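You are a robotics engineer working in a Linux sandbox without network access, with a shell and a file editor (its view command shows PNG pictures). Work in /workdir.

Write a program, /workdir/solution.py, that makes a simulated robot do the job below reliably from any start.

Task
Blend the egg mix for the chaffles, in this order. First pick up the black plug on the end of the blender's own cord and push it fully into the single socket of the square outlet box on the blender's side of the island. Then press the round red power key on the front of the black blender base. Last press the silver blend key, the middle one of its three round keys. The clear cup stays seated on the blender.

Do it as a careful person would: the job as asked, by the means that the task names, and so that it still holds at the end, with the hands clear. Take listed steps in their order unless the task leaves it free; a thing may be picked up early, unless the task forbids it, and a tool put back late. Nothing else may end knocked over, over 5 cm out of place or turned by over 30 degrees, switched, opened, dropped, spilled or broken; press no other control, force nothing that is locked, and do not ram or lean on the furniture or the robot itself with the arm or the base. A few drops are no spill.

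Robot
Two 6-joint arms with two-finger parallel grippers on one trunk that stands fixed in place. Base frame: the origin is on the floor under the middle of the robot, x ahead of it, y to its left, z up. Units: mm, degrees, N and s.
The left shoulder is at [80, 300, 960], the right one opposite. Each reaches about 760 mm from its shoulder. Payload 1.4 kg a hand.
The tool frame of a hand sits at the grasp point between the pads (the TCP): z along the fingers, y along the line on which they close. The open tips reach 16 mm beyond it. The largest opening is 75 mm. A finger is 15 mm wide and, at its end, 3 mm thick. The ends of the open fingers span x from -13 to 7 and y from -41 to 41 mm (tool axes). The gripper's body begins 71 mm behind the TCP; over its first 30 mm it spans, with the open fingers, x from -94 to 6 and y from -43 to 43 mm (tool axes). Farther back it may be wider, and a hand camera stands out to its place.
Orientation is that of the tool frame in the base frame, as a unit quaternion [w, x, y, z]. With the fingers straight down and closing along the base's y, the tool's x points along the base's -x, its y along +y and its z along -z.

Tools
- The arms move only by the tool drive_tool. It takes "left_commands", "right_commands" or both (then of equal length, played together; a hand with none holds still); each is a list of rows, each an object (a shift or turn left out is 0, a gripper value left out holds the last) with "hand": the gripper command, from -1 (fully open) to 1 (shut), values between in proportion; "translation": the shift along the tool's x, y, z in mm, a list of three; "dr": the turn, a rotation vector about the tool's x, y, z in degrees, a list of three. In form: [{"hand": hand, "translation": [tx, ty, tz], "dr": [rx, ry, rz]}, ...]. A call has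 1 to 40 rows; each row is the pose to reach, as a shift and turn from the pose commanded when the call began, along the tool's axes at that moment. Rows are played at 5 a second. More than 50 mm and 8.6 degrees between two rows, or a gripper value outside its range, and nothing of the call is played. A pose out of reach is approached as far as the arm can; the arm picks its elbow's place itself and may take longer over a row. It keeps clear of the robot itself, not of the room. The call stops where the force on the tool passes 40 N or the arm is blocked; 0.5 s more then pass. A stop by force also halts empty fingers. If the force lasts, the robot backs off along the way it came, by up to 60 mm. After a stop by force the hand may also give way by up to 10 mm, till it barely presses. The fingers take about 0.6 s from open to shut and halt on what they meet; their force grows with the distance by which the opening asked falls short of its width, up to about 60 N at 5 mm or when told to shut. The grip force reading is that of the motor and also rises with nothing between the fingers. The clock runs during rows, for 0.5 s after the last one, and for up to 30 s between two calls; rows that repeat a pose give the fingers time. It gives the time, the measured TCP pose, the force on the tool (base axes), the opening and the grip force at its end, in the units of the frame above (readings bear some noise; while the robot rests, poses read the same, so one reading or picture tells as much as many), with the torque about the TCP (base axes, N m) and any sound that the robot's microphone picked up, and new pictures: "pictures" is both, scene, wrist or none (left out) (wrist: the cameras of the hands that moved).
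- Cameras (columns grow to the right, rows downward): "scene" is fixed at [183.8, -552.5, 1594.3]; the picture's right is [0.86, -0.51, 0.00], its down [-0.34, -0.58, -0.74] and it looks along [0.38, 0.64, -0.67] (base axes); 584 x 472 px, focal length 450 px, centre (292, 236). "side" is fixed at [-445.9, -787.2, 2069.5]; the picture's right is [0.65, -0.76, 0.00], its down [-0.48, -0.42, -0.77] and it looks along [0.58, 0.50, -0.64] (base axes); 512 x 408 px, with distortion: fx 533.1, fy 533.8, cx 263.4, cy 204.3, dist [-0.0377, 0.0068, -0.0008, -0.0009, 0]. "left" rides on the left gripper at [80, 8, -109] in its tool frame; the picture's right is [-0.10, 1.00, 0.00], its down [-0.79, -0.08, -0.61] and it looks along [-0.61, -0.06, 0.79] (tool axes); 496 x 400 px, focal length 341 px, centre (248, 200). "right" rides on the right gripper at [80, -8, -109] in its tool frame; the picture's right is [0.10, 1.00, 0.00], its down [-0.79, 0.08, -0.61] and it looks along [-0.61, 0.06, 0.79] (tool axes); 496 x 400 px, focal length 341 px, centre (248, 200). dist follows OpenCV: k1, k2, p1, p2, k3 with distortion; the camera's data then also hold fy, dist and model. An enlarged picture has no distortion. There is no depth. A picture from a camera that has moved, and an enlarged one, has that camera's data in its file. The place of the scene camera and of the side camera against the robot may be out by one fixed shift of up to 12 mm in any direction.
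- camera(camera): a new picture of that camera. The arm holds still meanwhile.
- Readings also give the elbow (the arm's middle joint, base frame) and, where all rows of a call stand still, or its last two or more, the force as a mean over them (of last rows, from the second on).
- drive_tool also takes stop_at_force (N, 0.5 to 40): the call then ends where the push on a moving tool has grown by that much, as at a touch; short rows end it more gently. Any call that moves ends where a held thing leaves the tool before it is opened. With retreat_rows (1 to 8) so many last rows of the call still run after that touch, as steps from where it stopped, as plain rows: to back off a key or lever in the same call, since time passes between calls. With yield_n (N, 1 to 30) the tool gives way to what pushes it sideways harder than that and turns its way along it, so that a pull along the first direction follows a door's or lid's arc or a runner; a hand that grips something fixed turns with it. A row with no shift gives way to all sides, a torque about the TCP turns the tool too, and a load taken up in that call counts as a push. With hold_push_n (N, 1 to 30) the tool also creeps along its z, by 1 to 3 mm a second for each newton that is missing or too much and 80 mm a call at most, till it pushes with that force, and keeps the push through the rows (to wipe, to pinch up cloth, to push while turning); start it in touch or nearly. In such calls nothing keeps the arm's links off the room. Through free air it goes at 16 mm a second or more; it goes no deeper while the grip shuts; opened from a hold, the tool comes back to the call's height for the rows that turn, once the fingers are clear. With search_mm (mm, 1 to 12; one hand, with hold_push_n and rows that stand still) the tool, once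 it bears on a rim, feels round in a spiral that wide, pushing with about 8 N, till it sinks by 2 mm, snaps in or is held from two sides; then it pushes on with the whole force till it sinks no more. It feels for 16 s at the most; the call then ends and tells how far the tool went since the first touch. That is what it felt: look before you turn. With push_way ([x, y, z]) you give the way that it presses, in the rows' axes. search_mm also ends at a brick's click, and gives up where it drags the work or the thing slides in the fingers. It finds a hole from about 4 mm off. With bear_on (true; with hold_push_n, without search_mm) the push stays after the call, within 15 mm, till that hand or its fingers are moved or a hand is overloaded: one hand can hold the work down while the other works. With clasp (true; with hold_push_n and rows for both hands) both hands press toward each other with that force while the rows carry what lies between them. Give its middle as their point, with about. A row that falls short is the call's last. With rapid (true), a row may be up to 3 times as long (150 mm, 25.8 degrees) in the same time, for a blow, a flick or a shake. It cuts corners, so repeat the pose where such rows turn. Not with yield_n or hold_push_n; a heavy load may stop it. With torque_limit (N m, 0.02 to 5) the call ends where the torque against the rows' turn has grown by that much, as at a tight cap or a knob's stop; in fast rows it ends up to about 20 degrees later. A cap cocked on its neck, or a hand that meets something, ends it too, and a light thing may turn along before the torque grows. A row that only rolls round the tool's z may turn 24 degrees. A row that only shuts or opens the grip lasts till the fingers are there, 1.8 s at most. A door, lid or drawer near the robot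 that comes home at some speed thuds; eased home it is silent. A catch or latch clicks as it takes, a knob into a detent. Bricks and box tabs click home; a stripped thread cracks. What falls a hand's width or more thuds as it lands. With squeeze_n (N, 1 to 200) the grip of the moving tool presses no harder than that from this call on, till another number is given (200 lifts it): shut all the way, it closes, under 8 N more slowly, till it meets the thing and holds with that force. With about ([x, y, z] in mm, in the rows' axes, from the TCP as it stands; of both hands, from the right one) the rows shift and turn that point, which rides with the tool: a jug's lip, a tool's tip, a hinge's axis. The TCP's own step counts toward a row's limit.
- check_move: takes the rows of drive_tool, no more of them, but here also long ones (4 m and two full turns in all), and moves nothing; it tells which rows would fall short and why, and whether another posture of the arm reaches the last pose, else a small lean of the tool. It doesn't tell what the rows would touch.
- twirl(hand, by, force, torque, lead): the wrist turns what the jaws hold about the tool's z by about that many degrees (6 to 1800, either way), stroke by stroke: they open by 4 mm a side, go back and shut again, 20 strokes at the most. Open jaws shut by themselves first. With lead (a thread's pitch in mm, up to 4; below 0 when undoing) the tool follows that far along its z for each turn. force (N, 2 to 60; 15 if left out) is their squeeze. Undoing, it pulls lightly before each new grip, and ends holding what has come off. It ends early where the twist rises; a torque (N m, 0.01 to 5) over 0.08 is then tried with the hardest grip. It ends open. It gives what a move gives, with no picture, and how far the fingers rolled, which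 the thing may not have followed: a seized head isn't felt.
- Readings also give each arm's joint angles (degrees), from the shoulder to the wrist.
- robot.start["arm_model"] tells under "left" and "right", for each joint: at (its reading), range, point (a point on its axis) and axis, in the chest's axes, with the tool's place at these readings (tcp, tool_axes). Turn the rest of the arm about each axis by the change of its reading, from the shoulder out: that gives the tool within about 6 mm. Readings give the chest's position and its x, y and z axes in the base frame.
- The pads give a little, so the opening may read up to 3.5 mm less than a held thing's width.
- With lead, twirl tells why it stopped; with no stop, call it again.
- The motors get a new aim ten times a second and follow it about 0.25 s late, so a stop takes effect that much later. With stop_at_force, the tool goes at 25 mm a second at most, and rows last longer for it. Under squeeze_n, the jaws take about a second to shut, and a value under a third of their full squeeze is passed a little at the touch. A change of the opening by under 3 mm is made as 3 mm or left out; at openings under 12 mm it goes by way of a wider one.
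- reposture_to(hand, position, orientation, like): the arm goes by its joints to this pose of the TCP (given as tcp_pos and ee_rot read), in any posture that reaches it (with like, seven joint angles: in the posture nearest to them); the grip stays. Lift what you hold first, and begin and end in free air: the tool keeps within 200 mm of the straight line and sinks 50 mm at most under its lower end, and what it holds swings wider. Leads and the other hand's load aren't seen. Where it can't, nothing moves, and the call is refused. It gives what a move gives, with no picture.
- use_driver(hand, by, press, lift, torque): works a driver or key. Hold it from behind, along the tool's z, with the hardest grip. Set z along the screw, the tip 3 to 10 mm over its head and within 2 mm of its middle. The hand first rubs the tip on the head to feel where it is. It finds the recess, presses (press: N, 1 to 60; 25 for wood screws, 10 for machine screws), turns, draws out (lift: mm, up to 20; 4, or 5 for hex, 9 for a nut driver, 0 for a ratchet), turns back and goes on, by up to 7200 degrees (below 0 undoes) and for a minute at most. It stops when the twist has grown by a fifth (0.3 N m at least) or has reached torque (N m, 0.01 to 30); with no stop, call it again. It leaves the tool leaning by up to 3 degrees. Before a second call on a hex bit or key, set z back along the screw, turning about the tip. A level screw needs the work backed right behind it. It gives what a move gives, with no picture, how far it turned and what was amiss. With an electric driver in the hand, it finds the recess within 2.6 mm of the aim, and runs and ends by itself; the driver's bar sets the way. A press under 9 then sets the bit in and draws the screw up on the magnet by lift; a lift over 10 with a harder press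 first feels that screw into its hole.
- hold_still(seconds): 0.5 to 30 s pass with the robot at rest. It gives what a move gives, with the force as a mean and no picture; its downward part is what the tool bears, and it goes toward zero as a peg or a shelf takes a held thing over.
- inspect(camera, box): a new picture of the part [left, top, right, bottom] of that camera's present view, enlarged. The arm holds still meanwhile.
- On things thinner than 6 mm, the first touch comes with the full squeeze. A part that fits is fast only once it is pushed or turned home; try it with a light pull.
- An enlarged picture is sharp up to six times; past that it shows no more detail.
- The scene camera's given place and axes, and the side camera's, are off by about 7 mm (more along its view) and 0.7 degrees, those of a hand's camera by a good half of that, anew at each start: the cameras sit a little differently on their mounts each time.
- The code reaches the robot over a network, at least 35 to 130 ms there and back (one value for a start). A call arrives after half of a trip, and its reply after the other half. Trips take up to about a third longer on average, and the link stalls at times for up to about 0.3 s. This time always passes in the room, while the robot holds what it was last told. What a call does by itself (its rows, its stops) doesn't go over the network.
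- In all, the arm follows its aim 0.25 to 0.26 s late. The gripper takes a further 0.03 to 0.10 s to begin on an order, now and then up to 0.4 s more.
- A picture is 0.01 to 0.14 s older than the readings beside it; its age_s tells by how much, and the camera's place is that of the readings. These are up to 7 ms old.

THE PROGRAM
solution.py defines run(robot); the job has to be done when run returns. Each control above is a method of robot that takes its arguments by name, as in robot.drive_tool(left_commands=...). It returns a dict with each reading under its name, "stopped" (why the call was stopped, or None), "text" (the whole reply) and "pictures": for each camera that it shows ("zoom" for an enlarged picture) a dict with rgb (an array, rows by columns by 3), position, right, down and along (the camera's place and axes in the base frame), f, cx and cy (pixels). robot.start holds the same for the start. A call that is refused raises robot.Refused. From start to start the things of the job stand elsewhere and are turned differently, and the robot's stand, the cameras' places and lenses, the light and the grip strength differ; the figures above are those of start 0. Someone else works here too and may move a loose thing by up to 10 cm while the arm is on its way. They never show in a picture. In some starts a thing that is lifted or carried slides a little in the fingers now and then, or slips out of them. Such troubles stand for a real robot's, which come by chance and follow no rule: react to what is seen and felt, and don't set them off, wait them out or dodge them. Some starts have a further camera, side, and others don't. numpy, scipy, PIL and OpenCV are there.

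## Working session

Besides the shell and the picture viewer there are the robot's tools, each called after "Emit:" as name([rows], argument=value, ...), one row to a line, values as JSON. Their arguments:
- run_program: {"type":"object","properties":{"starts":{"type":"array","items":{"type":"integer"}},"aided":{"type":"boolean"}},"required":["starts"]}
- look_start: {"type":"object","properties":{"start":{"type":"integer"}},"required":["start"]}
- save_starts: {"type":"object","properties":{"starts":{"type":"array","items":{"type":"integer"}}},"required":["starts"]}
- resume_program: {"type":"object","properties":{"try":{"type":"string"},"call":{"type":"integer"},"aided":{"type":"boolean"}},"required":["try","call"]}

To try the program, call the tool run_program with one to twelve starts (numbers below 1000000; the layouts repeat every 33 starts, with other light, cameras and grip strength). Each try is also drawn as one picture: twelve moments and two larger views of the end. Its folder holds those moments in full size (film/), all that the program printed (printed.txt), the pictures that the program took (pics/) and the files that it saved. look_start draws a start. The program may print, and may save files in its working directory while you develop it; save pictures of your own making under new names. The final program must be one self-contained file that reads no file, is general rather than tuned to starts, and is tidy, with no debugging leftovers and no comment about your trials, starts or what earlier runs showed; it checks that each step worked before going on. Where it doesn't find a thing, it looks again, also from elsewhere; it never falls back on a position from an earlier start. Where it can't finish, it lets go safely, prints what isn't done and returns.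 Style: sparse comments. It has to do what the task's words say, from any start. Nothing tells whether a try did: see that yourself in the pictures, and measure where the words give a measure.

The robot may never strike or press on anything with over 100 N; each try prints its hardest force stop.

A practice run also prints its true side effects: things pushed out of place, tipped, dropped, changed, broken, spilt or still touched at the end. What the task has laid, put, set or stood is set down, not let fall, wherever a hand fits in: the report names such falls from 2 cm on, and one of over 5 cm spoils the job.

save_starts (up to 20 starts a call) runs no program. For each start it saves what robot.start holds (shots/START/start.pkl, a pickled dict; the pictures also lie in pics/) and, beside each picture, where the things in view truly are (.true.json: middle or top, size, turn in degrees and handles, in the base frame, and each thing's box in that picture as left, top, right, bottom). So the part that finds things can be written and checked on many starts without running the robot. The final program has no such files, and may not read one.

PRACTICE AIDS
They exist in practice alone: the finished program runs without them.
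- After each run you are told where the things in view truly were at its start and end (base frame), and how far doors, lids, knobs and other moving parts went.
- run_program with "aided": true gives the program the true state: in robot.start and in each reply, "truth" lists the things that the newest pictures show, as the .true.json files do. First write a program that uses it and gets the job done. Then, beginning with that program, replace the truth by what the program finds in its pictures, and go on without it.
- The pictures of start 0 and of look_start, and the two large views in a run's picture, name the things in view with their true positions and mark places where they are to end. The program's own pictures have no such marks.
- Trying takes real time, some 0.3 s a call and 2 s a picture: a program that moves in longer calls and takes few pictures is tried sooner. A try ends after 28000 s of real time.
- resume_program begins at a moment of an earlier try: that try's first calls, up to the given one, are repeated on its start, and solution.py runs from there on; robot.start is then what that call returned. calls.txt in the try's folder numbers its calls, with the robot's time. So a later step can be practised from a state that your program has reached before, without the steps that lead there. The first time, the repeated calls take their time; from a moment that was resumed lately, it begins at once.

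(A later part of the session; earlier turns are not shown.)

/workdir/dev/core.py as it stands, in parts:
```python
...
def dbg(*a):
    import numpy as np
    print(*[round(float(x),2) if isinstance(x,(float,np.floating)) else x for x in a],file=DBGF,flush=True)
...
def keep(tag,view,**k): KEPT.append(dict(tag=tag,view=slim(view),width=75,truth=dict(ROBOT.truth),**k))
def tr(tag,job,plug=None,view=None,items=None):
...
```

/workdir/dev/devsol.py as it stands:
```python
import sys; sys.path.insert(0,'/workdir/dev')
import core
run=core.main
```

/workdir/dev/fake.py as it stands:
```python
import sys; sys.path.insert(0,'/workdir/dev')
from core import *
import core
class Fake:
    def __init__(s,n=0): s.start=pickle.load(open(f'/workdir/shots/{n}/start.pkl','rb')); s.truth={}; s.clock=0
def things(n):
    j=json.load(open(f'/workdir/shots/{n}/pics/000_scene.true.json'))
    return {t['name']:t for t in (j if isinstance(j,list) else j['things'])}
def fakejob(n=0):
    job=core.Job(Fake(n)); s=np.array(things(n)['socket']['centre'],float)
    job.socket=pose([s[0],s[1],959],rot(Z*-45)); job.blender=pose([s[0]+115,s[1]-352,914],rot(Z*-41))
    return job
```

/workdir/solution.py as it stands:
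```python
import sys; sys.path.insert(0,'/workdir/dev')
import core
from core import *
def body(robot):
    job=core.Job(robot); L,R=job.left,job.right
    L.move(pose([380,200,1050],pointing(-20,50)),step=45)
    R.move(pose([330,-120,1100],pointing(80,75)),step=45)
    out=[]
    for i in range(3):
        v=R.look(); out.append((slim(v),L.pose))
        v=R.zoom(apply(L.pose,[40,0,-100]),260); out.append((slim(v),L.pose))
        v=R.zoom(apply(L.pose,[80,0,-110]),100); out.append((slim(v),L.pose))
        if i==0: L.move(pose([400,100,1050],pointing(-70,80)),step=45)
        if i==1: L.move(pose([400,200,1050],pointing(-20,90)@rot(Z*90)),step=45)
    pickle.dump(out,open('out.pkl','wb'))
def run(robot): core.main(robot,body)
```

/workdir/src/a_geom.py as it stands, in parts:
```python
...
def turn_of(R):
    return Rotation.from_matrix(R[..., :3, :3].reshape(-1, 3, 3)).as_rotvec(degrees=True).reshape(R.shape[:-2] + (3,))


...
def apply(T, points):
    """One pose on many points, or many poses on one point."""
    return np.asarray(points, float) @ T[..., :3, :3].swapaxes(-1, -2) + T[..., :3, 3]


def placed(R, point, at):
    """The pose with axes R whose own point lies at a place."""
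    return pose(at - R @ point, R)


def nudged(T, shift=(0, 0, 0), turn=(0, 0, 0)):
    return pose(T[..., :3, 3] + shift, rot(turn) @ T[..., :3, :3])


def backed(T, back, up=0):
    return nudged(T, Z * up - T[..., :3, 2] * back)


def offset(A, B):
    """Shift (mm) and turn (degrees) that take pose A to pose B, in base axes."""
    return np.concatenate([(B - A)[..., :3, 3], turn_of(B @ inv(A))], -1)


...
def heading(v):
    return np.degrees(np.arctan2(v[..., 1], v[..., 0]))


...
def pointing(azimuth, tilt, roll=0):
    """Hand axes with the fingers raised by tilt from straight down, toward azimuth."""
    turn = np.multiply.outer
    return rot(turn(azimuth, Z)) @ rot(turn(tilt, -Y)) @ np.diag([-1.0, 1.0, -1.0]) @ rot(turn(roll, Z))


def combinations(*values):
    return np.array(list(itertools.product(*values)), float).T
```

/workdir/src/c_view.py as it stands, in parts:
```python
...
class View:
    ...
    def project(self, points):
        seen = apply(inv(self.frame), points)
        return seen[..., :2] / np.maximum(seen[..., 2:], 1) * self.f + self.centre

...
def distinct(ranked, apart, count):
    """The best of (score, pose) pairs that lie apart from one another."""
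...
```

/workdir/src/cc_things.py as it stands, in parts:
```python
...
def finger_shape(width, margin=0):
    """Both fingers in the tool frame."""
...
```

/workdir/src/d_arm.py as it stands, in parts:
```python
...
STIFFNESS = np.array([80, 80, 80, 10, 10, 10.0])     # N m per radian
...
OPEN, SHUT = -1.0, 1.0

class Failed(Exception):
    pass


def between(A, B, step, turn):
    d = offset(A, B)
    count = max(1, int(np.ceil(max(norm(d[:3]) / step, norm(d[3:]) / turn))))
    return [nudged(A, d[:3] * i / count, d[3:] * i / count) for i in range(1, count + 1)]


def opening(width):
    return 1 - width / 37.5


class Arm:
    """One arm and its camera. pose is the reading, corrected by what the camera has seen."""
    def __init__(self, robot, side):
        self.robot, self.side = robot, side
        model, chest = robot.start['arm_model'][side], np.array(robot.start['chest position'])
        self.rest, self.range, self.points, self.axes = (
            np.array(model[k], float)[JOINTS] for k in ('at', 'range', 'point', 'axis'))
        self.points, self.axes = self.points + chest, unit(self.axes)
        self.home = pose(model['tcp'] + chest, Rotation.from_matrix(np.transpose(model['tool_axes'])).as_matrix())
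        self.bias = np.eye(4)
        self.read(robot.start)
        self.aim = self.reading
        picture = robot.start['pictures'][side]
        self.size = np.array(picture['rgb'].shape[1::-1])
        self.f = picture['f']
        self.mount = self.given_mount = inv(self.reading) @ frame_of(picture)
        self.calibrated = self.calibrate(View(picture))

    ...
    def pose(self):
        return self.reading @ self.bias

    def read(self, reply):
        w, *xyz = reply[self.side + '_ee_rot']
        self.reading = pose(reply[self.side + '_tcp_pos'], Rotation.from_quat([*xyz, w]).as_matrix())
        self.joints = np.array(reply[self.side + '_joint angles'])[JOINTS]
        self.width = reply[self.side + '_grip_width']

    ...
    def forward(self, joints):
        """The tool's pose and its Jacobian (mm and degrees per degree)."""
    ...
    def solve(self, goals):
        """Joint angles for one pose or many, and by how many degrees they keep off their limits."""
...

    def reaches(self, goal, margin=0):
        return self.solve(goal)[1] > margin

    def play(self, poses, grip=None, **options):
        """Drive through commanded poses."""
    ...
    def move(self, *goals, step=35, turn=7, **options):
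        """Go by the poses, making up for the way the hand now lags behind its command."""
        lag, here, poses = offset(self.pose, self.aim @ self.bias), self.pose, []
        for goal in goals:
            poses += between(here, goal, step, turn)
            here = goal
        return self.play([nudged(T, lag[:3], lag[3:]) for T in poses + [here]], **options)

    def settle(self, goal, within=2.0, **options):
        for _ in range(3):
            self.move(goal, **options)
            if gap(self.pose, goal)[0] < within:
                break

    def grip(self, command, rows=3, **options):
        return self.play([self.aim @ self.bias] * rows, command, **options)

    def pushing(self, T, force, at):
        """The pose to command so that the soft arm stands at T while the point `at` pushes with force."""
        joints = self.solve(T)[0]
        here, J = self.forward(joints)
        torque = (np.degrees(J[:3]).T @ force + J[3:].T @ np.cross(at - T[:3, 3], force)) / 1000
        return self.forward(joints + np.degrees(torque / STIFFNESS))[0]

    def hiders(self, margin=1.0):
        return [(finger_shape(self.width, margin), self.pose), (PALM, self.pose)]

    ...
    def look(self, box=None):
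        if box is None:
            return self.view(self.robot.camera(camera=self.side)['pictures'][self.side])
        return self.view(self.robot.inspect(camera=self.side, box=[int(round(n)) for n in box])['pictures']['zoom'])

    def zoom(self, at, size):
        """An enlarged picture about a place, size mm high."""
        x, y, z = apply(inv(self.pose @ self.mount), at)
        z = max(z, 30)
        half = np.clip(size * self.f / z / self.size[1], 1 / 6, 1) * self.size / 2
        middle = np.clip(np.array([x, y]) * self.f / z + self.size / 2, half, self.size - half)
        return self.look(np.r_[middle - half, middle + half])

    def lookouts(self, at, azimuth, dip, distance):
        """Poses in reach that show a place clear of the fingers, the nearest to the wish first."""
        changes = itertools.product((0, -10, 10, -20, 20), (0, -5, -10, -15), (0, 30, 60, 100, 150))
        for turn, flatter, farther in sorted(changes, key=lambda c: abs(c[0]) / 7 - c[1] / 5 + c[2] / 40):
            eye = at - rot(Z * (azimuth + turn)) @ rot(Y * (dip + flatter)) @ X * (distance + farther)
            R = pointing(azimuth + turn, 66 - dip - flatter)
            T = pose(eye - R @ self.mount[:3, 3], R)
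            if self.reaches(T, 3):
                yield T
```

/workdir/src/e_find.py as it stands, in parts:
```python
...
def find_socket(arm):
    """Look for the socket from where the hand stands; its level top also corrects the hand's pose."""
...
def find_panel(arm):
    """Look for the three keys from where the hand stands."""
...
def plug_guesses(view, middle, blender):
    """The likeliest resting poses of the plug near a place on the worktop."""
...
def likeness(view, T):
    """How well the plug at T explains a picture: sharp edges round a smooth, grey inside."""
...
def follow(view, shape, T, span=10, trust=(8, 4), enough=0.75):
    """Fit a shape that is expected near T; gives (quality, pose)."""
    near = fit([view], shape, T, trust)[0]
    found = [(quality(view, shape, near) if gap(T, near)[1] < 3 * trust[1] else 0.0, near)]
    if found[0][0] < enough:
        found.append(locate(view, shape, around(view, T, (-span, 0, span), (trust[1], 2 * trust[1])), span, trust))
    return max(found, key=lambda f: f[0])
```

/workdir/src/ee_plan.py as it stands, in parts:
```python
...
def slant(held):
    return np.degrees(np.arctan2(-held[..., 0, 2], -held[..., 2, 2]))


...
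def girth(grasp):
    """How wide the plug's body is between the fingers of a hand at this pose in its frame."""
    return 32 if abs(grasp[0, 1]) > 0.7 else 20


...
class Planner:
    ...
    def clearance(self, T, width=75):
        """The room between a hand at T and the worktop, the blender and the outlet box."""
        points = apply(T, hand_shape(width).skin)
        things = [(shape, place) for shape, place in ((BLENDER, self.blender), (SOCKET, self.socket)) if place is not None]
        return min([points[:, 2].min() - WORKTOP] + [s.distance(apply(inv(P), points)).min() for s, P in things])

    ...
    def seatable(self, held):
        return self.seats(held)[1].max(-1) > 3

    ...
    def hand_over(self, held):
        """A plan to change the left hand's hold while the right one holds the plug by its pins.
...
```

```bash
cd /workdir && python - <<'E'
s=open('src/d_arm.py').read()
s=s.replace('''class Failed(Exception):
    pass
''','''class Failed(Exception):
    """The job cannot go on."""


class Missed(Failed):
    """The plug is not where or as it should be; another go may help."""
''')
s=s.replace('''        self.bias = np.eye(4)
''','''        self.bias = np.eye(4)
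        self.held = None            # the plug's pose in this hand
''')
s=s.replace('''        lag, here, poses = offset(self.pose, self.aim @ self.bias), self.pose, []
        for goal in goals:
            poses += between(here, goal, step, turn)
            here = goal
''','''        lag, here, poses = offset(self.pose, self.aim @ self.bias), self.pose, []
        for goal in goals:
            ways = [goal]
            if gap(here, goal)[1] > 45:
                # Large turns follow the joints, so that none meets its limit on the way.
                turns = self.forward(np.linspace(*self.solve(np.array([here, goal]))[0], 7))[0][:, :3, :3]
                ways[:0] = pose(np.linspace(here[:3, 3], goal[:3, 3], 7), turns)[1:-1]
            for way in ways:
                poses += between(here, way, step, turn)
                here = way
''')
a=s.index('    def pushing('); b=s.index('    def hiders(')
s=s[:a]+'''    def pushing(self, T, force, at):
        """The pose to command so that the soft arm stands at T while the point `at` pushes with force."""
        joints = self.solve(T)[0]
        here, J = self.forward(joints)
        torque = (np.degrees(J[:3]).T @ force + J[3:].T @ np.cross(at - T[:3, 3], force)) / 1000
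        return self.forward(joints + np.degrees(torque / STIFFNESS))[0] @ inv(here) @ T

'''+s[b:]
s=s.replace('''    def reaches(self, goal, margin=0):
        return self.solve(goal)[1] > margin

''','')
s=s.replace("if self.reaches(T, 3):","if self.solve(T)[1] > 3:")
open('src/d_arm.py','w').write(s)
s=open('src/e_find.py').read()
s+='''

def read_display(view, panel):
    """Which parts of the blender's display are lit."""
    x, y = np.meshgrid(np.arange(-20.5, 20.5, 0.33), np.arange(25.3, 41.3, 0.33))
    pixels = view.project(apply(panel, np.stack([x, y, np.full_like(x, -4)], -1))).astype(np.float32)
    shade = cv2.remap(view.rgb, pixels, None, cv2.INTER_LINEAR).mean(2)
    dark, bright = np.percentile(shade, (15, 90))
    return (shade > dark + max(50, 0.6 * (bright - dark))).astype(np.uint8)


def display_differs(a, b):
    near = np.ones((5, 5), np.uint8)
    return (a > cv2.dilate(b, near)).mean() + (b > cv2.dilate(a, near)).mean() > 0.012


'''
open('src/e_find.py','w').write(s)
E
cat > src/f_job.py <<'E'
# ----------------------------------------------------------------- the job

HIGH = WORKTOP + 165


class Job(Planner):
    def __init__(self, robot):
        super().__init__(Arm(robot, 'left'), Arm(robot, 'right'))
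        self.robot = robot  #DBG
        self.panel = None
        self.last_seen = None

    def travel(self, arm, goal, **options):
        """Go to a pose by a way above the things on the worktop."""
        ways = [goal]
        if norm((goal - arm.pose)[:2, 3]) > 40:
            ways[:0] = [nudged(T, Z * (HIGH - T[2, 3])) for T in (arm.pose, goal) if T[2, 3] < HIGH - 20]
        arm.move(*ways, step=45, turn=8, **options)

    def go_look(self, arm, at, azimuth, dip, distance):
        for T in arm.lookouts(at, azimuth, dip, distance):
            if T[2, 3] > HIGH - 40 and self.clearance(T) > 45:
                self.travel(arm, T, grip=OPEN)
                return True
        return False

    def park(self, arm):
        side = np.sign(arm.points[0, 1])
        self.travel(arm, pose([380, side * 290, HIGH + 20], pointing(0, 35)))

    def survey(self):
        for arm in (self.left, self.right):
            x, y, _ = arm.pose[:3, 3]
            arm.move(pose([min(x - 20, 350), y, HIGH], pointing(0, 25)), step=45, grip=OPEN)
        for y, azimuth in ((310, 0), (420, 15), (200, -15), (310, -25)):
            if self.socket is None and self.go_look(self.left, np.array([600, y, WORKTOP + PLATE_HEIGHT]), azimuth, 38, 340):
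                self.socket = find_socket(self.left)
        if self.socket is None:
            raise Failed('the socket was not found')
        for y, azimuth in ((-110, 32), (-30, 45), (-200, 15), (-110, 50)):
            if self.panel is None and self.go_look(self.right, np.array([650, y, WORKTOP + KEY_HEIGHT]), azimuth, 18, 330):
                self.panel = find_panel(self.right)
        if self.panel is None:
            raise Failed('the keys were not found')
        turn = rot(Z * heading(self.panel[:3, 0]))
        self.blender = pose([*self.panel[:2, 3], WORKTOP], turn) @ pose(Y * BASE_BEHIND_KEYS)
        tr('survey', self)  #DBG

    def find_plug(self):
        """Search the worktop beside the blender from one lookout after another."""
        middle = apply(self.blender, [-165, -15, 25])
        ahead = heading(self.blender[:3, 0])
        lookouts = [(self.left, middle, 15, 38), (self.right, middle, 92, 30), (self.left, middle, -15, 30),
                    (self.left, middle, 45, 38), (self.right, middle, 75, 38), (self.left, middle, 0, 45)]
        if self.last_seen is not None:
            lookouts.insert(0, (self.left, np.r_[self.last_seen[:2], middle[2]], 15, 38))
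        for arm, at, turn, dip in lookouts:
            if not self.go_look(arm, at, ahead + turn, dip, 340):
                continue
            guesses = []
            for box in ([0, 0, 0.57, 0.57], [0.43, 0, 1, 0.57]):
                view = arm.look(np.tile(arm.size, 2) * box)
                guesses += plug_guesses(view, at, self.blender)
                keep('tile', view, middle=at, blender=self.blender)  #DBG
            found = [(0.0, None)]
            for score, guess in distinct(guesses, 25, 2):
                if score > 0.55 and found[-1][0] < 0.8:
                    view = arm.zoom(apply(guess, PLUG.middle), 110)
                    plug = follow(view, PLUG, guess, 6, (10, 6), 0.9)[1]
                    found.append((likeness(view, plug), plug))
                    tr(f'guess {arm.side} {score:.2f} {found[-1][0]:.2f}', self, plug, view)  #DBG
            if arm is self.right:
                self.park(arm)
            score, plug = max(found, key=lambda f: f[0])
            if score > 0.74:
                return plug
        raise Failed('the plug was not found')

    def see_plug(self, arm, plug, span, trust=(8, 5)):
        view = arm.zoom(apply(plug, PLUG.middle), 100 + span)
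        other = self.right if arm is self.left else self.left
        if other.held is not None:
            view.hiders.append((finger_shape(other.width, 1.5), plug @ inv(other.held)))
        score, seen = follow(view, PLUG, plug, span, trust)
        tr(f'see {arm.side} {score:.2f} {likeness(view, seen):.2f} off {offset(plug, seen)}', self, seen, view)  #DBG
        if score < 0.55:
            return None
        self.last_seen = seen[:3, 3]
        return seen

    def close_in(self, arm, plug, grasp, width, resting=False):
        """Bring the open fingers round the plug, looking again at each stage, and grip it."""
        for span, back in ((20, 38), (10, 14), (6, 0), (5, 0), (5, 0)):
            plug = self.see_plug(arm, plug, span)
            if plug is None:
                raise Missed('the plug went out of sight')
            if resting and back:
                lift = pose(Z * np.clip(WORKTOP - apply(plug, PLUG.corners)[:, 2].min(), -15, 15))
                plug, arm.bias = lift @ plug, inv(arm.reading) @ lift @ arm.pose
                grasp = self.grasp(plug, arm.pose)
                if grasp is None:
                    raise Missed('the plug cannot be gripped')
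                width = girth(grasp)
            miss = apply(inv(arm.pose) @ plug @ grasp, PAD) - PAD
            dbg('   miss', miss)  #DBG
            if (abs(miss) < [2.5, 3.5, 2.5]).all():
                break
            arm.settle(backed(plug @ grasp, back), 1.5 + back / 5, step=15, grip=opening(width + 18))
        arm.grip(SHUT)
        tr(f'shut {arm.width}', self)  #DBG
        if arm.width < width - 8:
            raise Missed('the fingers closed beside the plug')
        held = inv(grasp)
        across = held[:3, np.argmax(abs(held[1, :2]))]
        square = rot(np.degrees(np.cross(across, Y * np.sign(across[1]))))
        arm.held = placed(square @ held[:3, :3], WAIST, apply(held, WAIST))

    def check_hold(self, arm):
        if arm.width < 12:
            raise Missed('the plug slipped out of the fingers')
        plug = self.see_plug(arm, arm.pose @ arm.held, 7, (5, 8))
        if plug is not None:
            arm.held = inv(arm.pose) @ plug
            dbg('   held', apply(arm.held, WAIST) - PAD, slant(arm.held), arm.held[1, :3])  #DBG

    def let_go(self, arm, back=75):
        arm.grip(opening(min(75, max(arm.width, 20) + 24)))
        arm.held = None
        arm.move(backed(arm.pose, back), step=15)

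    def pick(self):
        plug = self.find_plug()
        grasp = self.grasp(plug)
        if grasp is None:
            raise Missed('the plug cannot be gripped')
        self.travel(self.left, backed(plug @ grasp, 75, 20))
        self.close_in(self.left, plug, grasp, girth(grasp), resting=True)
        self.left.settle(nudged(self.left.pose, Z * 65), 8, step=15)
        self.check_hold(self.left)

    def regrasp(self):
        """Let the right hand hold the plug by its pins while the left one takes a better hold."""
        left, right = self.left, self.right
        plan = self.hand_over(left.held)
        if plan is None:
            raise Missed('the plug cannot be handed over')
        pins, grasp, giving, taking = plan
        dbg('  plan', desc(giving @ inv(left.held)), desc(giving @ pins), desc(taking @ grasp), desc(taking @ pins), girth(grasp), giving[:3, 3], taking[:3, 3])  #DBG
        left.move(nudged(left.pose, Z * (HIGH - 20 - left.pose[2, 3])), giving @ inv(left.held), step=25)
        left.settle(giving @ inv(left.held), 5)
        self.check_hold(left)
        plug = left.pose @ left.held
        self.travel(right, backed(plug @ pins, 140))
        right.move(backed(plug @ pins, 70))
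        self.close_in(right, plug, pins, 24)
        self.let_go(left, 120)
        right.settle(taking @ inv(right.held), 5, step=25)
        self.check_hold(right)
        plug = right.pose @ right.held
        left.move(backed(plug @ grasp, 120), backed(plug @ grasp, 70))
        self.close_in(left, plug, grasp, girth(grasp))
        self.let_go(right, 120)
        self.park(right)
        self.check_hold(left)

    def see_both(self, span=6):
        """The held plug and the socket in one picture; gives the plug's pose in the socket's frame."""
        arm = self.left
        if arm.width < 12:
            raise Missed('the plug slipped out of the fingers')
        plug = arm.pose @ arm.held
        self.last_seen = plug[:3, 3]
        view = arm.zoom((self.socket[:3, 3] + plug[:3, 3]) / 2, 85 + plug[2, 3] - self.socket[2, 3])
        plug_score, plug = follow(view, PLUG, plug, 5, (3, 4), 0.6)
        view.hiders.append((PLUG, plug))
        score, socket = follow(view, SOCKET, self.socket, span, (6, 2), 0.65)
        view.hiders.pop()  #DBG
        tr(f'both {plug_score:.2f} {score:.2f}', self, self.socket @ inv(socket) @ plug, view, [(PLUG, plug), (SOCKET, socket)])  #DBG
        if min(score, plug_score) < 0.4:
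            return None
        arm.held = inv(arm.pose) @ plug
        arm.bias = inv(arm.reading) @ self.socket @ inv(socket) @ arm.pose
        return inv(socket) @ plug

    def creep(self, aim):
        """Come to a command with every joint turning one way, so that friction acts alike each time."""
        arm = self.left
        joints = arm.solve(aim)[0] + np.outer((1, 1, 0.75, 0.5, 0.25, 0.1, 0, 0), [2, -2.5, -2.5, 3, 3, 3])
        arm.play(list(arm.forward(joints)[0]))

    def line_up(self, seat):
        arm = self.left
        for height in (32, 23, 23, 23, 23, 23, 23, 23):
            if self.see_both(14 if height > 30 else 6) is None:
                raise Missed('the plug cannot be seen over the socket')
            plug, goal = arm.pose @ arm.held, nudged(seat, Z * height)
            miss = apply(plug, PIN_TIPS) - apply(goal, PIN_TIPS)
            if height < 30 and norm(miss[:2]) < 0.8 and abs(miss[2]) < 3.5 and gap(plug, goal)[1] < 2:
                return
            self.creep(goal @ inv(plug) @ arm.aim @ arm.bias)

    def insert(self):
        arm = self.left
        seats, spare = self.seats(arm.held)
        seat = seats[np.argmax(spare)]
        over = nudged(seat, Z * 48) @ inv(arm.held)
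        arm.move(nudged(over, Z * 15))
        arm.settle(over, 6)
        for _ in range(4):
            self.line_up(seat)
            plug = arm.pose @ arm.held
            start, height = arm.aim @ arm.bias, plug[2, 3] - seat[2, 3]

            def pressing(force, down):
                return arm.pushing(nudged(start, -Z * down), -Z * force, apply(plug, PIN_TIPS) - Z * down)

            arm.play([pressing(0, d) for d in np.linspace(1, 8, 5)] + [pressing(f, 8 + f) for f in np.linspace(1, 7, 6)]
                     + [pressing(2, 14)] * 2)
            tr('entered', self)  #DBG
            if (arm.pose @ arm.held)[2, 3] - seat[2, 3] < 14:
                break
            arm.play(between(arm.aim @ arm.bias, nudged(start, Z * 8), 10, 3))
        else:
            raise Missed('the pins did not find the slots')
        for force in (27, 31, 35, 38):
            forces = np.r_[np.linspace(4, force, 12), force, np.linspace(force, 1, 10), 1]
            reply = arm.play([pressing(f, height - 2) for f in forces])
            where = self.see_both()
            dbg('pushed', force, reply.get('heard'))  #DBG
            if where is not None and where[2, 3] < 1.5:
                return
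        raise Missed('the plug did not go home')

    def clear_hands(self):
        for arm in (self.right, self.left):
            self.let_go(arm, 60)
            self.park(arm)

    def plug_in(self):
        for attempt in range(5, -1, -1):
            try:
                self.pick()
                for _ in range(3):
                    if not self.seatable(self.left.held):
                        self.regrasp()
                self.insert()
                self.let_go(self.left)
                self.park(self.left)
                return
            except Missed as why:
                dbg('MISSED', why)  #DBG
                self.clear_hands()
                if not attempt:
                    raise

    def see_panel(self, size=120):
        """Correct the right hand's pose by the keys, and read the display."""
        arm = self.right
        for span in (12, 30):
            view = arm.zoom(apply(self.panel, Y * 12), size + span)
            score, seen = follow(view, PANEL, self.panel, span, (8, 3))
            tr(f'panel {score:.2f} {offset(self.panel, seen)} {apply(inv(seen) @ arm.pose, FINGERTIP)}', self, None, view, [(PANEL, seen)])  #DBG
            if score > 0.6:
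                arm.bias = inv(arm.reading) @ self.panel @ inv(seen) @ arm.pose
                return read_display(view, seen)
        raise Failed('the keys went out of sight')

    def touching(self, across):
        """The right hand's pose with its tips on the key that lies so far right of the middle one."""
        turn, tilt = combinations((0, -10, 10, -20, -30), (66, 60, 72, 54))
        hands = placed(pointing(heading(-self.panel[:3, 2]) + turn, tilt), FINGERTIP, apply(self.panel, X * across))
        spare = np.minimum(*(self.right.solve(backed(hands, back))[1] for back in (-20, 60)))
        return hands[np.argmax(np.minimum(spare, 10) - 0.2 * abs(turn) - 0.2 * abs(tilt - 66))]

    def press(self, across, name):
        """Press a key, gently at first, and check by the display that it took."""
        arm = self.right
        touch, rest = self.touching(across), backed(self.touching(-36), 75)
        if gap(arm.pose, rest)[0] > 25:
            arm.move(rest, grip=SHUT)
        before = self.see_panel()
        for _ in range(3):
            arm.move(backed(touch, 30))
            for _ in range(3):
                self.see_panel()
                if norm(apply(inv(backed(touch, 10)) @ arm.pose, FINGERTIP) - FINGERTIP) < 2.5:
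                    break
                arm.settle(backed(touch, 10))
            start, way = arm.aim @ arm.bias, touch[:3, 2]
            depth, tip = (touch - arm.pose)[:3, 3] @ way + 2, apply(touch, FINGERTIP)
            arm.play(between(start, backed(start, -depth), 4, 5))
            for force in (5, 10, 15, 20):
                reply = arm.play([arm.pushing(backed(start, -depth), way * f, tip) for f in np.linspace(force - 4, force, 3)])
                tr(f'press {force} {reply.get("heard")} {reply["right_wrist_force"]} {apply(inv(self.panel) @ arm.pose, FINGERTIP)}', self)  #DBG
                if reply.get('heard') or reply['stopped']:
                    break
            arm.play(between(arm.aim @ arm.bias, backed(start, 20), 15, 5))
            arm.move(rest)
            after = self.see_panel()
            dbg('display', before.mean(), after.mean(), display_differs(before, after))  #DBG
            if display_differs(before, after):
                return
            if reply.get('heard'):
                break
        raise Failed(f'the blender did not answer its {name} key')


def run(robot):
    job = Job(robot)
    try:
        job.survey()
        job.plug_in()
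        job.press(-36, 'power')
        job.press(0, 'blend')
        job.park(job.right)
    except Failed as why:
        print('Not done:', why)
        dbg('FAILED', why)  #DBG
E
cat >> dev/core.py <<'E'
def desc(T):
    az=heading(T[:3,2]); tilt=np.degrees(np.arccos(-T[2,2])); return np.array([az,tilt,turn_of(pointing(az,tilt).T@T[:3,:3])[2]]).round()
E
cp dev/devsol.py solution.py; python -c "
import sys; sys.path.insert(0,'dev')
from fake import *
job=fakejob(13)
import time; t=time.time()
for y in range(0,180,20): job.grasp(pose([669,80,933],rot(Z*y)))
print(time.time()-t)
"
```

```text
calib left 0.93 [-4.8 -0.2 -5.8 -0.   0.1  0. ]
calib right 0.94 [-1.6 -1.4 -4.   0.1  0.1 -0.1]
  grasp az roll skew slant girth spare room worth [ 2.   0.   2.  58.  20.  40.6 16.9 43.2]
  grasp az roll skew slant girth spare room worth [18.   0.   2.  58.  20.  18.5 16.9 42.4]
  grasp az roll skew slant girth spare room worth [-50.    0.    0.   58.   32.   32.4  16.9  40. ]
  grasp az roll skew slant girth spare room worth [-30.    0.    0.   58.   32.   46.6  16.9  40. ]
  grasp az roll skew slant girth spare room worth [-10.    0.    0.   58.   32.   46.7  16.9  40. ]
  grasp az roll skew slant girth spare room worth [10.   0.   0.  58.  32.  32.7 16.9 40. ]
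  grasp az roll skew slant girth spare room worth [-58.    0.    2.   58.   20.   17.7  16.9  42. ]
  grasp az roll skew slant girth spare room worth [-38.    0.    2.   58.   20.   43.1  16.9  43.2]
  grasp az roll skew slant girth spare room worth [-22.    0.    2.   58.   20.   48.1  16.9  43.2]
4.54191255569458
```

Emit:
run_program(starts=[2,13,18], aided=true)

```text
start 2: the program crashed; ended at 67 s after 44 calls; force stops 0; side effects: blender plug is still touched; picture: runs/016_start2/film.png
truly, at the start (base frame, mm): blender plug middle [597.0, 56.0, 947.0], turned -122.0 degrees; socket middle [589.0, 313.0, 948.0], turned 135.0 degrees; power key middle [620.0, -86.0, 1016.0], slid to -0.0 (shut 0.0, open 2.0); blend key middle [647.0, -110.0, 1016.0], slid to -0.0 (shut 0.0, open 2.0); blender cord middle [659.0, 114.0, 937.0]; measuring jug middle [712.0, 387.0, 986.0], turned 135.0 degrees; pulse key middle [674.0, -134.0, 1016.0], slid to -0.0 (shut 0.0, open 2.0); blender base middle [704.0, -38.0, 1020.0], turned 139.0 degrees
truly, at the end (base frame, mm): blender plug middle [590.0, 312.0, 979.0], turned -45.0 degrees; socket middle [589.0, 313.0, 948.0], turned 135.0 degrees; power key middle [620.0, -86.0, 1016.0], slid to -0.0 (shut 0.0, open 2.0); blend key middle [647.0, -110.0, 1016.0], slid to -0.0 (shut 0.0, open 2.0); blender cord middle [630.0, 198.0, 946.0]; measuring jug middle [712.0, 387.0, 986.0], turned 135.0 degrees; pulse key middle [674.0, -134.0, 1016.0], slid to -0.0 (shut 0.0, open 2.0); blender lid middle [721.0, -25.0, 1107.0], turned 139.0 degrees; blender base middle [704.0, -38.0, 1020.0], turned 139.0 degrees; blender cup middle [721.0, -25.0, 1195.0], turned 139.0 degrees
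truly, parts that move: power key slides from 0 (shut) to 2 (open) mm: -0 at the start, -0 to -0 on the way, -0 at the end; blend key slides from 0 (shut) to 2 (open) mm: -0 at the start, -0 to -0 on the way, -0 at the end; pulse key slides from 0 (shut) to 2 (open) mm: -0 at the start, -0 to -0 on the way, -0 at the end
Traceback (most recent call last):
  File "/workdir/dev/core.py", line 50, in main
    try: (body or run)(ROBOT)
         ~~~~~~~~~~~~~^^^^^^^
  File "/workdir/src/f_job.py", line 312, in run
    job.plug_in()
    ~~~~~~~~~~~^^
  File "/workdir/src/f_job.py", line 246, in plug_in
    self.insert()
    ~~~~~~~~~~~^^
  File "/workdir/src/f_job.py", line 227, in insert
    reply = arm.play([pressing(f, height - 2) for f in forces])
  File "/workdir/src/d_arm.py", line 106, in play
    reply = self.robot.drive_tool(**{self.side + '_commands': rows}, **options)
  File "/workdir/dev/rec.py", line 17, in g
    r=f(**k); s.note(r); return r
Refused: row 1 steps farther than a row can; nothing moved

start 13: the program ran to its end; ended at 104 s after 64 calls; force stops 0; side effects: none; picture: runs/016_start13/film.png
truly, at the start (base frame, mm): blender plug middle [669.0, 80.0, 947.0], turned -31.0 degrees; socket middle [660.0, 313.0, 948.0], turned 135.0 degrees; power key middle [691.0, -86.0, 1016.0], slid to -0.0 (shut 0.0, open 2.0); blend key middle [718.0, -110.0, 1016.0], slid to -0.0 (shut 0.0, open 2.0); blender cord middle [685.0, 137.0, 936.0]; pulse key middle [745.0, -134.0, 1016.0], slid to -0.0 (shut 0.0, open 2.0); measuring jug middle [783.0, 387.0, 986.0], turned 135.0 degrees
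truly, at the end (base frame, mm): blender plug middle [699.0, 81.0, 940.0], turned -34.0 degrees; socket middle [660.0, 313.0, 948.0], turned 135.0 degrees; power key middle [691.0, -86.0, 1016.0], slid to -0.0 (shut 0.0, open 2.0); blender cord middle [704.0, 133.0, 933.0]; blender lid middle [792.0, -25.0, 1107.0], turned 139.0 degrees; blender base middle [775.0, -38.0, 1020.0], turned 139.0 degrees; blender cup middle [792.0, -25.0, 1195.0], turned 139.0 degrees; measuring jug middle [783.0, 387.0, 986.0], turned 135.0 degrees
truly, parts that move: power key slides from 0 (shut) to 2 (open) mm: -0 at the start, -0 to -0 on the way, -0 at the end; blend key slides from 0 (shut) to 2 (open) mm: -0 at the start, -0 to -0 on the way, -0 at the end; pulse key slides from 0 (shut) to 2 (open) mm: -0 at the start, -0 to -0 on the way, -0 at the end
Not done: the plug was not found

start 18: the program ran to its end; ended at 150 s after 112 calls; force stops 0; side effects: none; picture: runs/016_start18/film.png
truly, at the start (base frame, mm): blender plug middle [540.0, -25.0, 929.0], turned 129.0 degrees; socket middle [624.0, 278.0, 948.0], turned 135.0 degrees; power key middle [655.0, -122.0, 1016.0], slid to -0.0 (shut 0.0, open 2.0); blend key middle [682.0, -145.0, 1016.0], slid to -0.0 (shut 0.0, open 2.0); blender cord middle [583.0, 52.0, 879.0]; pulse key middle [710.0, -169.0, 1016.0], slid to -0.0 (shut 0.0, open 2.0); measuring jug middle [747.0, 351.0, 986.0], turned 135.0 degrees; blender base middle [740.0, -74.0, 1020.0], turned 139.0 degrees
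truly, at the end (base frame, mm): blender plug middle [624.0, 278.0, 974.0], turned 135.0 degrees; socket middle [624.0, 278.0, 948.0], turned 135.0 degrees; power key middle [655.0, -122.0, 1016.0], slid to -0.0 (shut 0.0, open 2.0); blend key middle [682.0, -145.0, 1016.0], slid to -0.0 (shut 0.0, open 2.0); pulse key middle [710.0, -169.0, 1016.0], slid to -0.0 (shut 0.0, open 2.0); blender base middle [740.0, -74.0, 1020.0], turned 139.0 degrees; blender lid middle [756.0, -60.0, 1107.0], turned 139.0 degrees; blender cup middle [756.0, -60.0, 1195.0], turned 139.0 degrees; blender cord middle [616.0, 171.0, 934.0]; square white bowl middle [965.0, -138.0, 945.0], turned 143.0 degrees; measuring jug middle [747.0, 351.0, 986.0], turned 135.0 degrees
truly, parts that move: power key slides from 0 (shut) to 2 (open) mm: -0 at the start, -0 to 2 on the way, -0 at the end; blend key slides from 0 (shut) to 2 (open) mm: -0 at the start, -0 to 2 on the way, -0 at the end; pulse key slides from 0 (shut) to 2 (open) mm: -0 at the start, -0 to -0 on the way, -0 at the end
Not done: the blender did not answer its blend key
```

```bash
cd /workdir && for s in 18 13 2; do echo == $s; cut -c1-170 runs/016_start$s/dbg.txt; done
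```

```text
== 18
calib left 0.96 [-2.4  1.5  4.6  0.2  0.1 -0.1]
calib right 0.94 [ 0.8 -2.3 -1.6 -0.   0.1 -0. ]
socket 0.97 0.97 [618.4 278.5 947.5] [ -1.    2.3 -45.1]
panel 0.92 [ 676.3 -149.6  996.9] [  1.5   1.3 -41.5]
9s  survey S [1.6 0.7] -45.1 K [-0.3 -4.5] -41.5
12s #0 guess left 0.67 0.87 at [543.  -23.5 929.2] yaw -61 tilt 93 | true [540. -25. 929.] 129.0 95
  grasp az roll skew slant girth spare room worth [  2.    0.    6.4 -43.2  20.   41.9   5.6   6.9]
22s #1 see left 0.79 0.60 off [ 1.5  6.   2.6 -0.3 -3.6  1.3] at [544.6 -17.8 930.8] yaw -42 tilt 97 | true [540. -25. 929.] 129.0 95
  grasp az roll skew slant girth spare room worth [  2.    0.    7.  -46.9  20.   42.5   6.1   6.4]
   miss [ 6.2  5.7 75.9]
26s #2 see left 0.76 0.53 off [ 1.4  0.2 -1.2  1.2 -0.7  1.4] at [546.1 -18.  928.6] yaw -32 tilt 98 | true [540. -25. 929.] 129.0 95
  grasp az roll skew slant girth spare room worth [  2.    0.    6.4 -47.7  20.   42.7   6.1   7.1]
   miss [-0.4  0.3 42. ]
30s #3 see left 0.76 0.56 off [-1.6 -2.2  0.2 -0.5  0.2 -0.5] at [544.5 -20.  930.3] yaw -36 tilt 97 | true [540. -25. 929.] 129.0 95
   miss [ 3.5  0.  12.4]
33s #4 see left 0.79 0.57 off [-0.1  1.   0.1 -0.9  0.2 -0.6] at [544.4 -18.9 930.5] yaw -41 tilt 97 | true [540. -25. 929.] 129.0 95
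   miss [-3.   0.2 -1.4]
36s #5 see left 0.80 0.58 off [ 0.5 -0.   0.3  0.1  0.5 -0.3] at [544.8 -18.9 930.9] yaw -43 tilt 97 | true [540. -25. 929.] 129.0 95
   miss [ 0.1 -0.4  1.3]
37s  shut 18.9  | true [540. -25. 929.] 161.0 95
39s #6 see left 0.85 0.66 off [ 2.3 -1.7 -6.4  0.9 13.  -3.8] at [545.9 -18.7 996.3] yaw -171 tilt 84 | true [540. -25. 998.] 159.0 95
   held [ 0.6 -0.6  4. ] -34.51 [ 0.  -1.   0.1]
  plan [-75.  88.  90.] [70. 70. -0.] [ -46.   61. -100.] [ 55.  85. -60.] 32 [ 576.5  -14.5 1039.9] [ 575.3  -14.2 1040.4]
48s #7 see left 0.86 0.71 off [-1.1  0.8  0.5 -1.2  1.8  0.7] at [ 577.9   -2.  1041.9] yaw -19 tilt 88 | true [ 571.   -5. 1050.] 151.0 89
   held [ 0.8 -0.5  3.5] -34.08 [-0. -1.  0.]
51s #8 see right 0.90 0.73 off [-2.1  0.6 12.8 -1.2 -0.8 -7.7] at [ 577.7   -2.1 1054.5] yaw -27 tilt 88 | true [ 572.   -4. 1050.] 151.0 89
   miss [-6.5  3.7 67.5]
54s #9 see right 0.85 0.71 off [-1.3 -6.  -2.3 -0.9  0.2 -1.3] at [ 576.6   -8.2 1052. ] yaw -28 tilt 89 | true [ 572.   -4. 1050.] 152.0 89
   miss [ 4.7  0.4 31.9]
57s #10 see right 0.91 0.74 off [-0.4  0.9  0.2 -0.3  0.2 -0.2] at [ 576.2   -7.3 1052.1] yaw -29 tilt 90 | true [ 572.   -4. 1050.] 152.0 89
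   miss [-1.5 -0.3 13.5]
58s #11 see right 0.90 0.71 off [ 0.3 -0.2  0.5  0.2  0.1 -0. ] at [ 576.6   -7.5 1052.6] yaw -29 tilt 89 | true [ 572.   -4. 1050.] 152.0 89
   miss [ 0.2  0.1 -0.5]
59s  shut 22.2  | true [ 572.   -4. 1050.] 152.0 89
69s #12 see right 0.90 0.79 off [ 2.7  0.2  0.2  2.8 -0.5  3.5] at [ 580.4   -0.  1037.6] yaw -27 tilt 80 | true [ 579.    0. 1043.] 153.0 83
   held [-12.8  -0.3  26.4] 150.55 [-1.  0. -0.]
76s #13 see left 0.82 0.80 off [ 0.   7.8 -0.   0.2 -3.5  1.4] at [ 579.9    7.8 1037.8] yaw -28 tilt 79 | true [ 579.    0. 1043.] 154.0 83
   miss [-6.1  1.4 74.2]
78s #14 see left 0.95 0.94 off [-0.2 -0.7  0.7 -3.1  0.5 -5.2] at [ 581.     7.  1037.7] yaw -28 tilt 82 | true [ 579.    0. 1043.] 154.0 83
   miss [ 0.2  3.7 41. ]
80s #15 see left 0.93 0.91 off [ 2.9  1.9  0.9 -0.3 -1.2  0.4] at [ 583.8    9.  1038.6] yaw -28 tilt 82 | true [ 579.    0. 1043.] 154.0 83
   miss [-2.  -0.1 14.2]
83s #16 see left 0.95 0.93 off [-0.2 -3.4 -0.1  0.3  0.1  0. ] at [ 583.6    5.6 1038.5] yaw -29 tilt 82 | true [ 579.    0. 1043.] 154.0 83
   miss [2.3 2.1 2.8]
86s #17 see left 0.93 0.91 off [-0.3  0.4  0.8 -0.2 -1.1  0.1] at [ 583.2    6.  1039.4] yaw -29 tilt 82 | true [ 578.    0. 1043.] 154.0 83
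   miss [ 1.2 -2.7 -2. ]
88s  shut 29.1  | true [ 578.    0. 1042.] 154.0 83
96s #18 see left 0.92 0.88 off [-2.5  0.7  1.3  0.7  4.1 -0.5] at [ 582.5    5.7 1037.8] yaw -27 tilt 82 | true [ 578.    0. 1042.] 154.0 83
   held [ 1.2 -0.5 -1.8] 58.9 [-1.   0.1 -0. ]
102s #19 both 0.81 0.54 rel [ 1.9 -3.8 49. ] yaw 2.6 lean [-1.8  1.7] | true [ 2.1 -3.5 48.5] 137.0 3
105s #20 both 0.78 0.49 rel [-1.9  3.9 37.8] yaw -2.3 lean [-0.8 -1.8] | true [-2.1  2.1 37.5] 135.0 1
108s #21 both 0.82 0.56 rel [-0.6 -1.9 22.4] yaw 1.4 lean [ 0.1 -0.3] | true [-0.7 -2.1 22.5] 138.0 0
111s #22 both 0.85 0.50 rel [ 0.8  0.6 25. ] yaw 0.5 lean [-0.1 -0. ] | true [ 0.7  0.7 25.5] 137.0 1
114s #23 both 0.84 0.50 rel [-0.  -0.6 23.2] yaw 0.3 lean [-0.4 -0. ] | true [ 0.7 -0.7 23.5] 136.0 1
118s  entered  | true [ 0.7  0.7 12.5] 135.0 0
124s #24 both 0.58 0.79 rel [0.5 2.2 0.1] yaw 13.8 lean [0.6 0.7] | true [0.7 0.7 0.5] 135.0 1
pushed 27 snap
134s #25 panel 0.95 [ 2.9  0.4 -0.  -0.1  0.9  0.1] [-37.3  -2.6  80.9] 
135s #26 panel 0.90 [-0.8  0.4  0.4  0.1  0.1  0.4] [-34.7   3.   29.2] 
136s #27 panel 0.87 [-0.4  0.1  0.4 -0.1 -0.   0.2] [-36.3   0.   10. ] 
139s  press 5 click [-4.5, -3.0, 1.3] [-38.8  -1.8  -5.2] [2.0, -0.0, -0.0]
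142s #28 panel 0.94 [ 1.1 -2.7  0.1  0.1 -0.  -0.8] [-36.2   3.1  73.5] 
display 0.0 0.36 True
142s #29 panel 0.95 [ 0.1  0.  -0.1 -0.  -0.  -0.1] [-36.1   3.1  73.6] 
143s #30 panel 0.85 [-0.8  2.8  0.3 -0.6  0.6 -0.1] [-2.   2.9 38.7] 
145s #31 panel 0.88 [ 1.5 -0.1 -0.3  0.7 -0.6  0.9] [-0.2  0.6  9.5] 
148s  press 5 click [-9.9, -3.4, 0.8] [-2.6 -2.8 -4.6] [-0.0, 2.0, -0.0]
150s #32 panel 0.95 [-0.6 -4.  -0.  -0.1 -0.  -0.8] [-36.2   1.8  72.4] 
display 0.36 0.36 False
FAILED the blender did not answer its blend key
cpu 25.55 real 345.45 heard [(123.8, 'snap'), (139.2, 'click'), (147.7, 'click'), (149.2, 'click')]
== 13
calib left 0.93 [-4.8 -0.2 -5.8 -0.   0.1  0. ]
calib right 0.94 [-1.6 -1.4 -4.   0.1  0.1 -0.1]
socket 0.96 0.96 [662.3 311.8 964.6] [  0.1  -0.9 -45.2]
panel 0.96 [ 716.4 -110.1 1001.8] [  1.6  -0.4 -42.1]
10s  survey S [-0.  -0.5] -45.2 K [2.3 1.3] -42.1
13s #0 guess left 0.72 0.88 at [668.   74.5 949.8] yaw 148 tilt 2 | true [669.  80. 947.] -31.0 1
  grasp az roll skew slant girth spare room worth [-34.    0.    2.   56.6  20.   46.4  19.1  42.6]
24s #1 see left 0.89 0.89 off [ 1.   5.2  3.8  1.  -0.  -0.8] at [669.   79.4 953.5] yaw 147 tilt 2 | true [669.  80. 947.] -31.0 1
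  grasp az roll skew slant girth spare room worth [-34.    0.    1.8  57.1  20.   45.9  17.   42.3]
   miss [ 7.6  8.9 77.6]
27s #2 see left 0.65 0.62 off [  7.3  -3.4   4.  -12.7   6.8  -2.3] at [678.1  79.2 951.3] yaw 145 tilt 13 | true [682.  81. 948.] -30.0 21
  grasp az roll skew slant girth spare room worth [-30.    0.   14.   56.2  20.   42.   16.5  35.8]
   miss [-1.   2.9 44.1]
32s #3 see left 0.48 0.42 off [15.4 -2.8 -5.9 -4.9  6.7  8.3] at [694.6  77.9 940.8] yaw 154 tilt 21 | true [699.  81. 940.] -34.0 58
MISSED the plug went out of sight
46s #4 guess left 0.73 0.73 at [511.8  58.8 947.3] yaw -113 tilt 48 | true [699.  81. 940.] -34.0 58
46s #5 guess left 0.71 0.74 at [637.8 206.4 962.7] yaw -51 tilt 41 | true [699.  81. 940.] -34.0 58
53s #6 guess left 0.72 0.68 at [516.2  43.2 934. ] yaw -112 tilt 48 | true [699.  81. 940.] -34.0 58
53s #7 guess left 0.70 0.71 at [648.5 201.1 949.9] yaw -46 tilt 44 | true [699.  81. 940.] -34.0 58
62s #8 guess right 0.60 0.51 at [744.6  78.7 948.8] yaw 77 tilt 94 | true [699.  81. 940.] -34.0 58
62s #9 guess right 0.59 0.59 at [530.7 -60.7 968.7] yaw -56 tilt 30 | true [699.  81. 940.] -34.0 58
74s #10 guess left 0.65 0.62 at [532.5 104.9 953.1] yaw -131 tilt 44 | true [699.  81. 940.] -34.0 58
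74s #11 guess left 0.65 0.61 at [537.9  72.6 927.9] yaw -139 tilt 46 | true [699.  81. 940.] -34.0 58
80s #12 guess left 0.69 0.73 at [558.  125.3 952.6] yaw -138 tilt 46 | true [699.  81. 940.] -34.0 58
80s #13 guess left 0.61 0.64 at [527.  105.7 959.9] yaw -120 tilt 48 | true [699.  81. 940.] -34.0 58
89s #14 guess right 0.72 0.69 at [553.3 187.3 978.7] yaw -33 tilt 76 | true [699.  81. 940.] -34.0 58
89s #15 guess right 0.69 0.70 at [571.2 154.9 981. ] yaw -52 tilt 68 | true [699.  81. 940.] -34.0 58
98s #16 guess left 0.71 0.69 at [530.6  79.9 938.3] yaw -138 tilt 46 | true [699.  81. 940.] -34.0 58
98s #17 guess left 0.71 0.73 at [539.1 101.9 947.6] yaw -134 tilt 45 | true [699.  81. 940.] -34.0 58
FAILED the plug was not found
cpu 54.65 real 214.15 heard []
== 2
calib left 0.94 [ 1.4  0.  -0.2  0.1  0.1 -0. ]
calib right 0.96 [-1.6 -2.3  1.5 -0.   0.1  0. ]
socket 0.97 0.97 [601.  307.8 976.8] [  2.   -3.8 -47.2]
panel 0.97 [ 644.  -107.  1029.5] [  1.    0.8 -40.8]
9s  survey S [ 1.7 -6. ] -47.2 K [-2.8  2.8] -40.8
12s #0 guess left 0.74 0.86 at [590.8  43.5 953.6] yaw 57 tilt 3 | true [597.  56. 947.] -122.0 5
  grasp az roll skew slant girth spare room worth [-34.    0.    0.8  56.9  32.   69.9  34.4  39.3]
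22s #1 see left 0.90 0.90 off [ 3.3  8.   7.1  2.   0.3 -0.5] at [594.2  51.  960.7] yaw 56 tilt 5 | true [597.  56. 947.] -122.0 5
  grasp az roll skew slant girth spare room worth [-34.    0.    1.7  58.3  32.   68.7  28.6  38.8]
   miss [ 9.2  9.  78.5]
25s #2 see left 0.90 0.90 off [ 0.4  0.  -0.8 -0.2 -0.1 -0.4] at [594.6  51.  947. ] yaw 56 tilt 4 | true [597.  56. 947.] -122.0 5
  grasp az roll skew slant girth spare room worth [-34.    0.    1.6  58.1  32.   68.8  28.6  39.2]
   miss [-2.   1.  41.2]
27s #3 see left 0.87 0.87 off [-0.7 -1.9 -0.1 -0.4 -0.4 -0. ] at [593.8  49.2 947.7] yaw 56 tilt 4 | true [597.  56. 947.] -122.0 5
   miss [ 2.8 -3.6 15.4]
28s #4 see left 0.91 0.91 off [ 0.4 -1.3 -0.3  0.8  1.3 -0.8] at [594.5  47.7 947.3] yaw 55 tilt 5 | true [597.  56. 947.] -122.0 6
   miss [-0.8 -2.   1.6]
30s  shut 29.2  | true [598.  58. 947.] -121.0 7
33s #5 see left 0.95 0.95 off [ 0.4  0.9 -2.5  2.5  1.  -0.4] at [ 595.7   49.6 1007.6] yaw 56 tilt 7 | true [ 598.   58. 1006.] -121.0 8
   held [ 1.5 -0.1  1.3] 60.41 [ 1.  0. -0.]
38s #6 both 0.80 0.67 rel [  2.6 -11.4  57.6] yaw 176.9 lean [ 1. -2.] | true [ 6.4 -2.1 53.5] -45.0 3
41s #7 both 0.81 0.83 rel [-0.8 10.8 31. ] yaw 182.7 lean [ 1.4 -0.3] | true [-0.7 10.6 31.5] -40.0 1
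44s #8 both 0.82 0.70 rel [-0.6  3.4 23.5] yaw 181.8 lean [ 0.2 -0.9] | true [-0.7  2.1 23.5] -43.0 1
46s #9 both 0.81 0.62 rel [ 0.4 -2.4 22.8] yaw 178.8 lean [-0.3  0.7] | true [ 0.  -1.4 22.5] -45.0 1
49s #10 both 0.83 0.63 rel [-0.2 -1.3 21. ] yaw 181.1 lean [0.4 0.1] | true [ 0.  -1.4 21.5] -44.0 1
52s #11 both 0.83 0.60 rel [-0.7  0.1 20.4] yaw 179.4 lean [0.1 0.6] | true [-0.7  0.7 20.5] -45.0 0
56s  entered  | true [-0.7  0.7  9.5] -45.0 1
62s #12 both 0.63 0.85 rel [-2.7  7.8  7.9] yaw 181.1 lean [-2.8 -0.1] | true [0.  0.  6.5] -45.0 1
pushed 27 None
STOP left stopped in row 15 (left hand): the arm was blocked; the commanded pose is now the measured one
66s #13 both 0.61 0.71 rel [-2.2  8.4  7.2] yaw 181.9 lean [ 0.2 -2.6] | true [1.4 0.  5.5] -45.0 3
pushed 31 None
cpu 20.44 real 158.92 heard []
```

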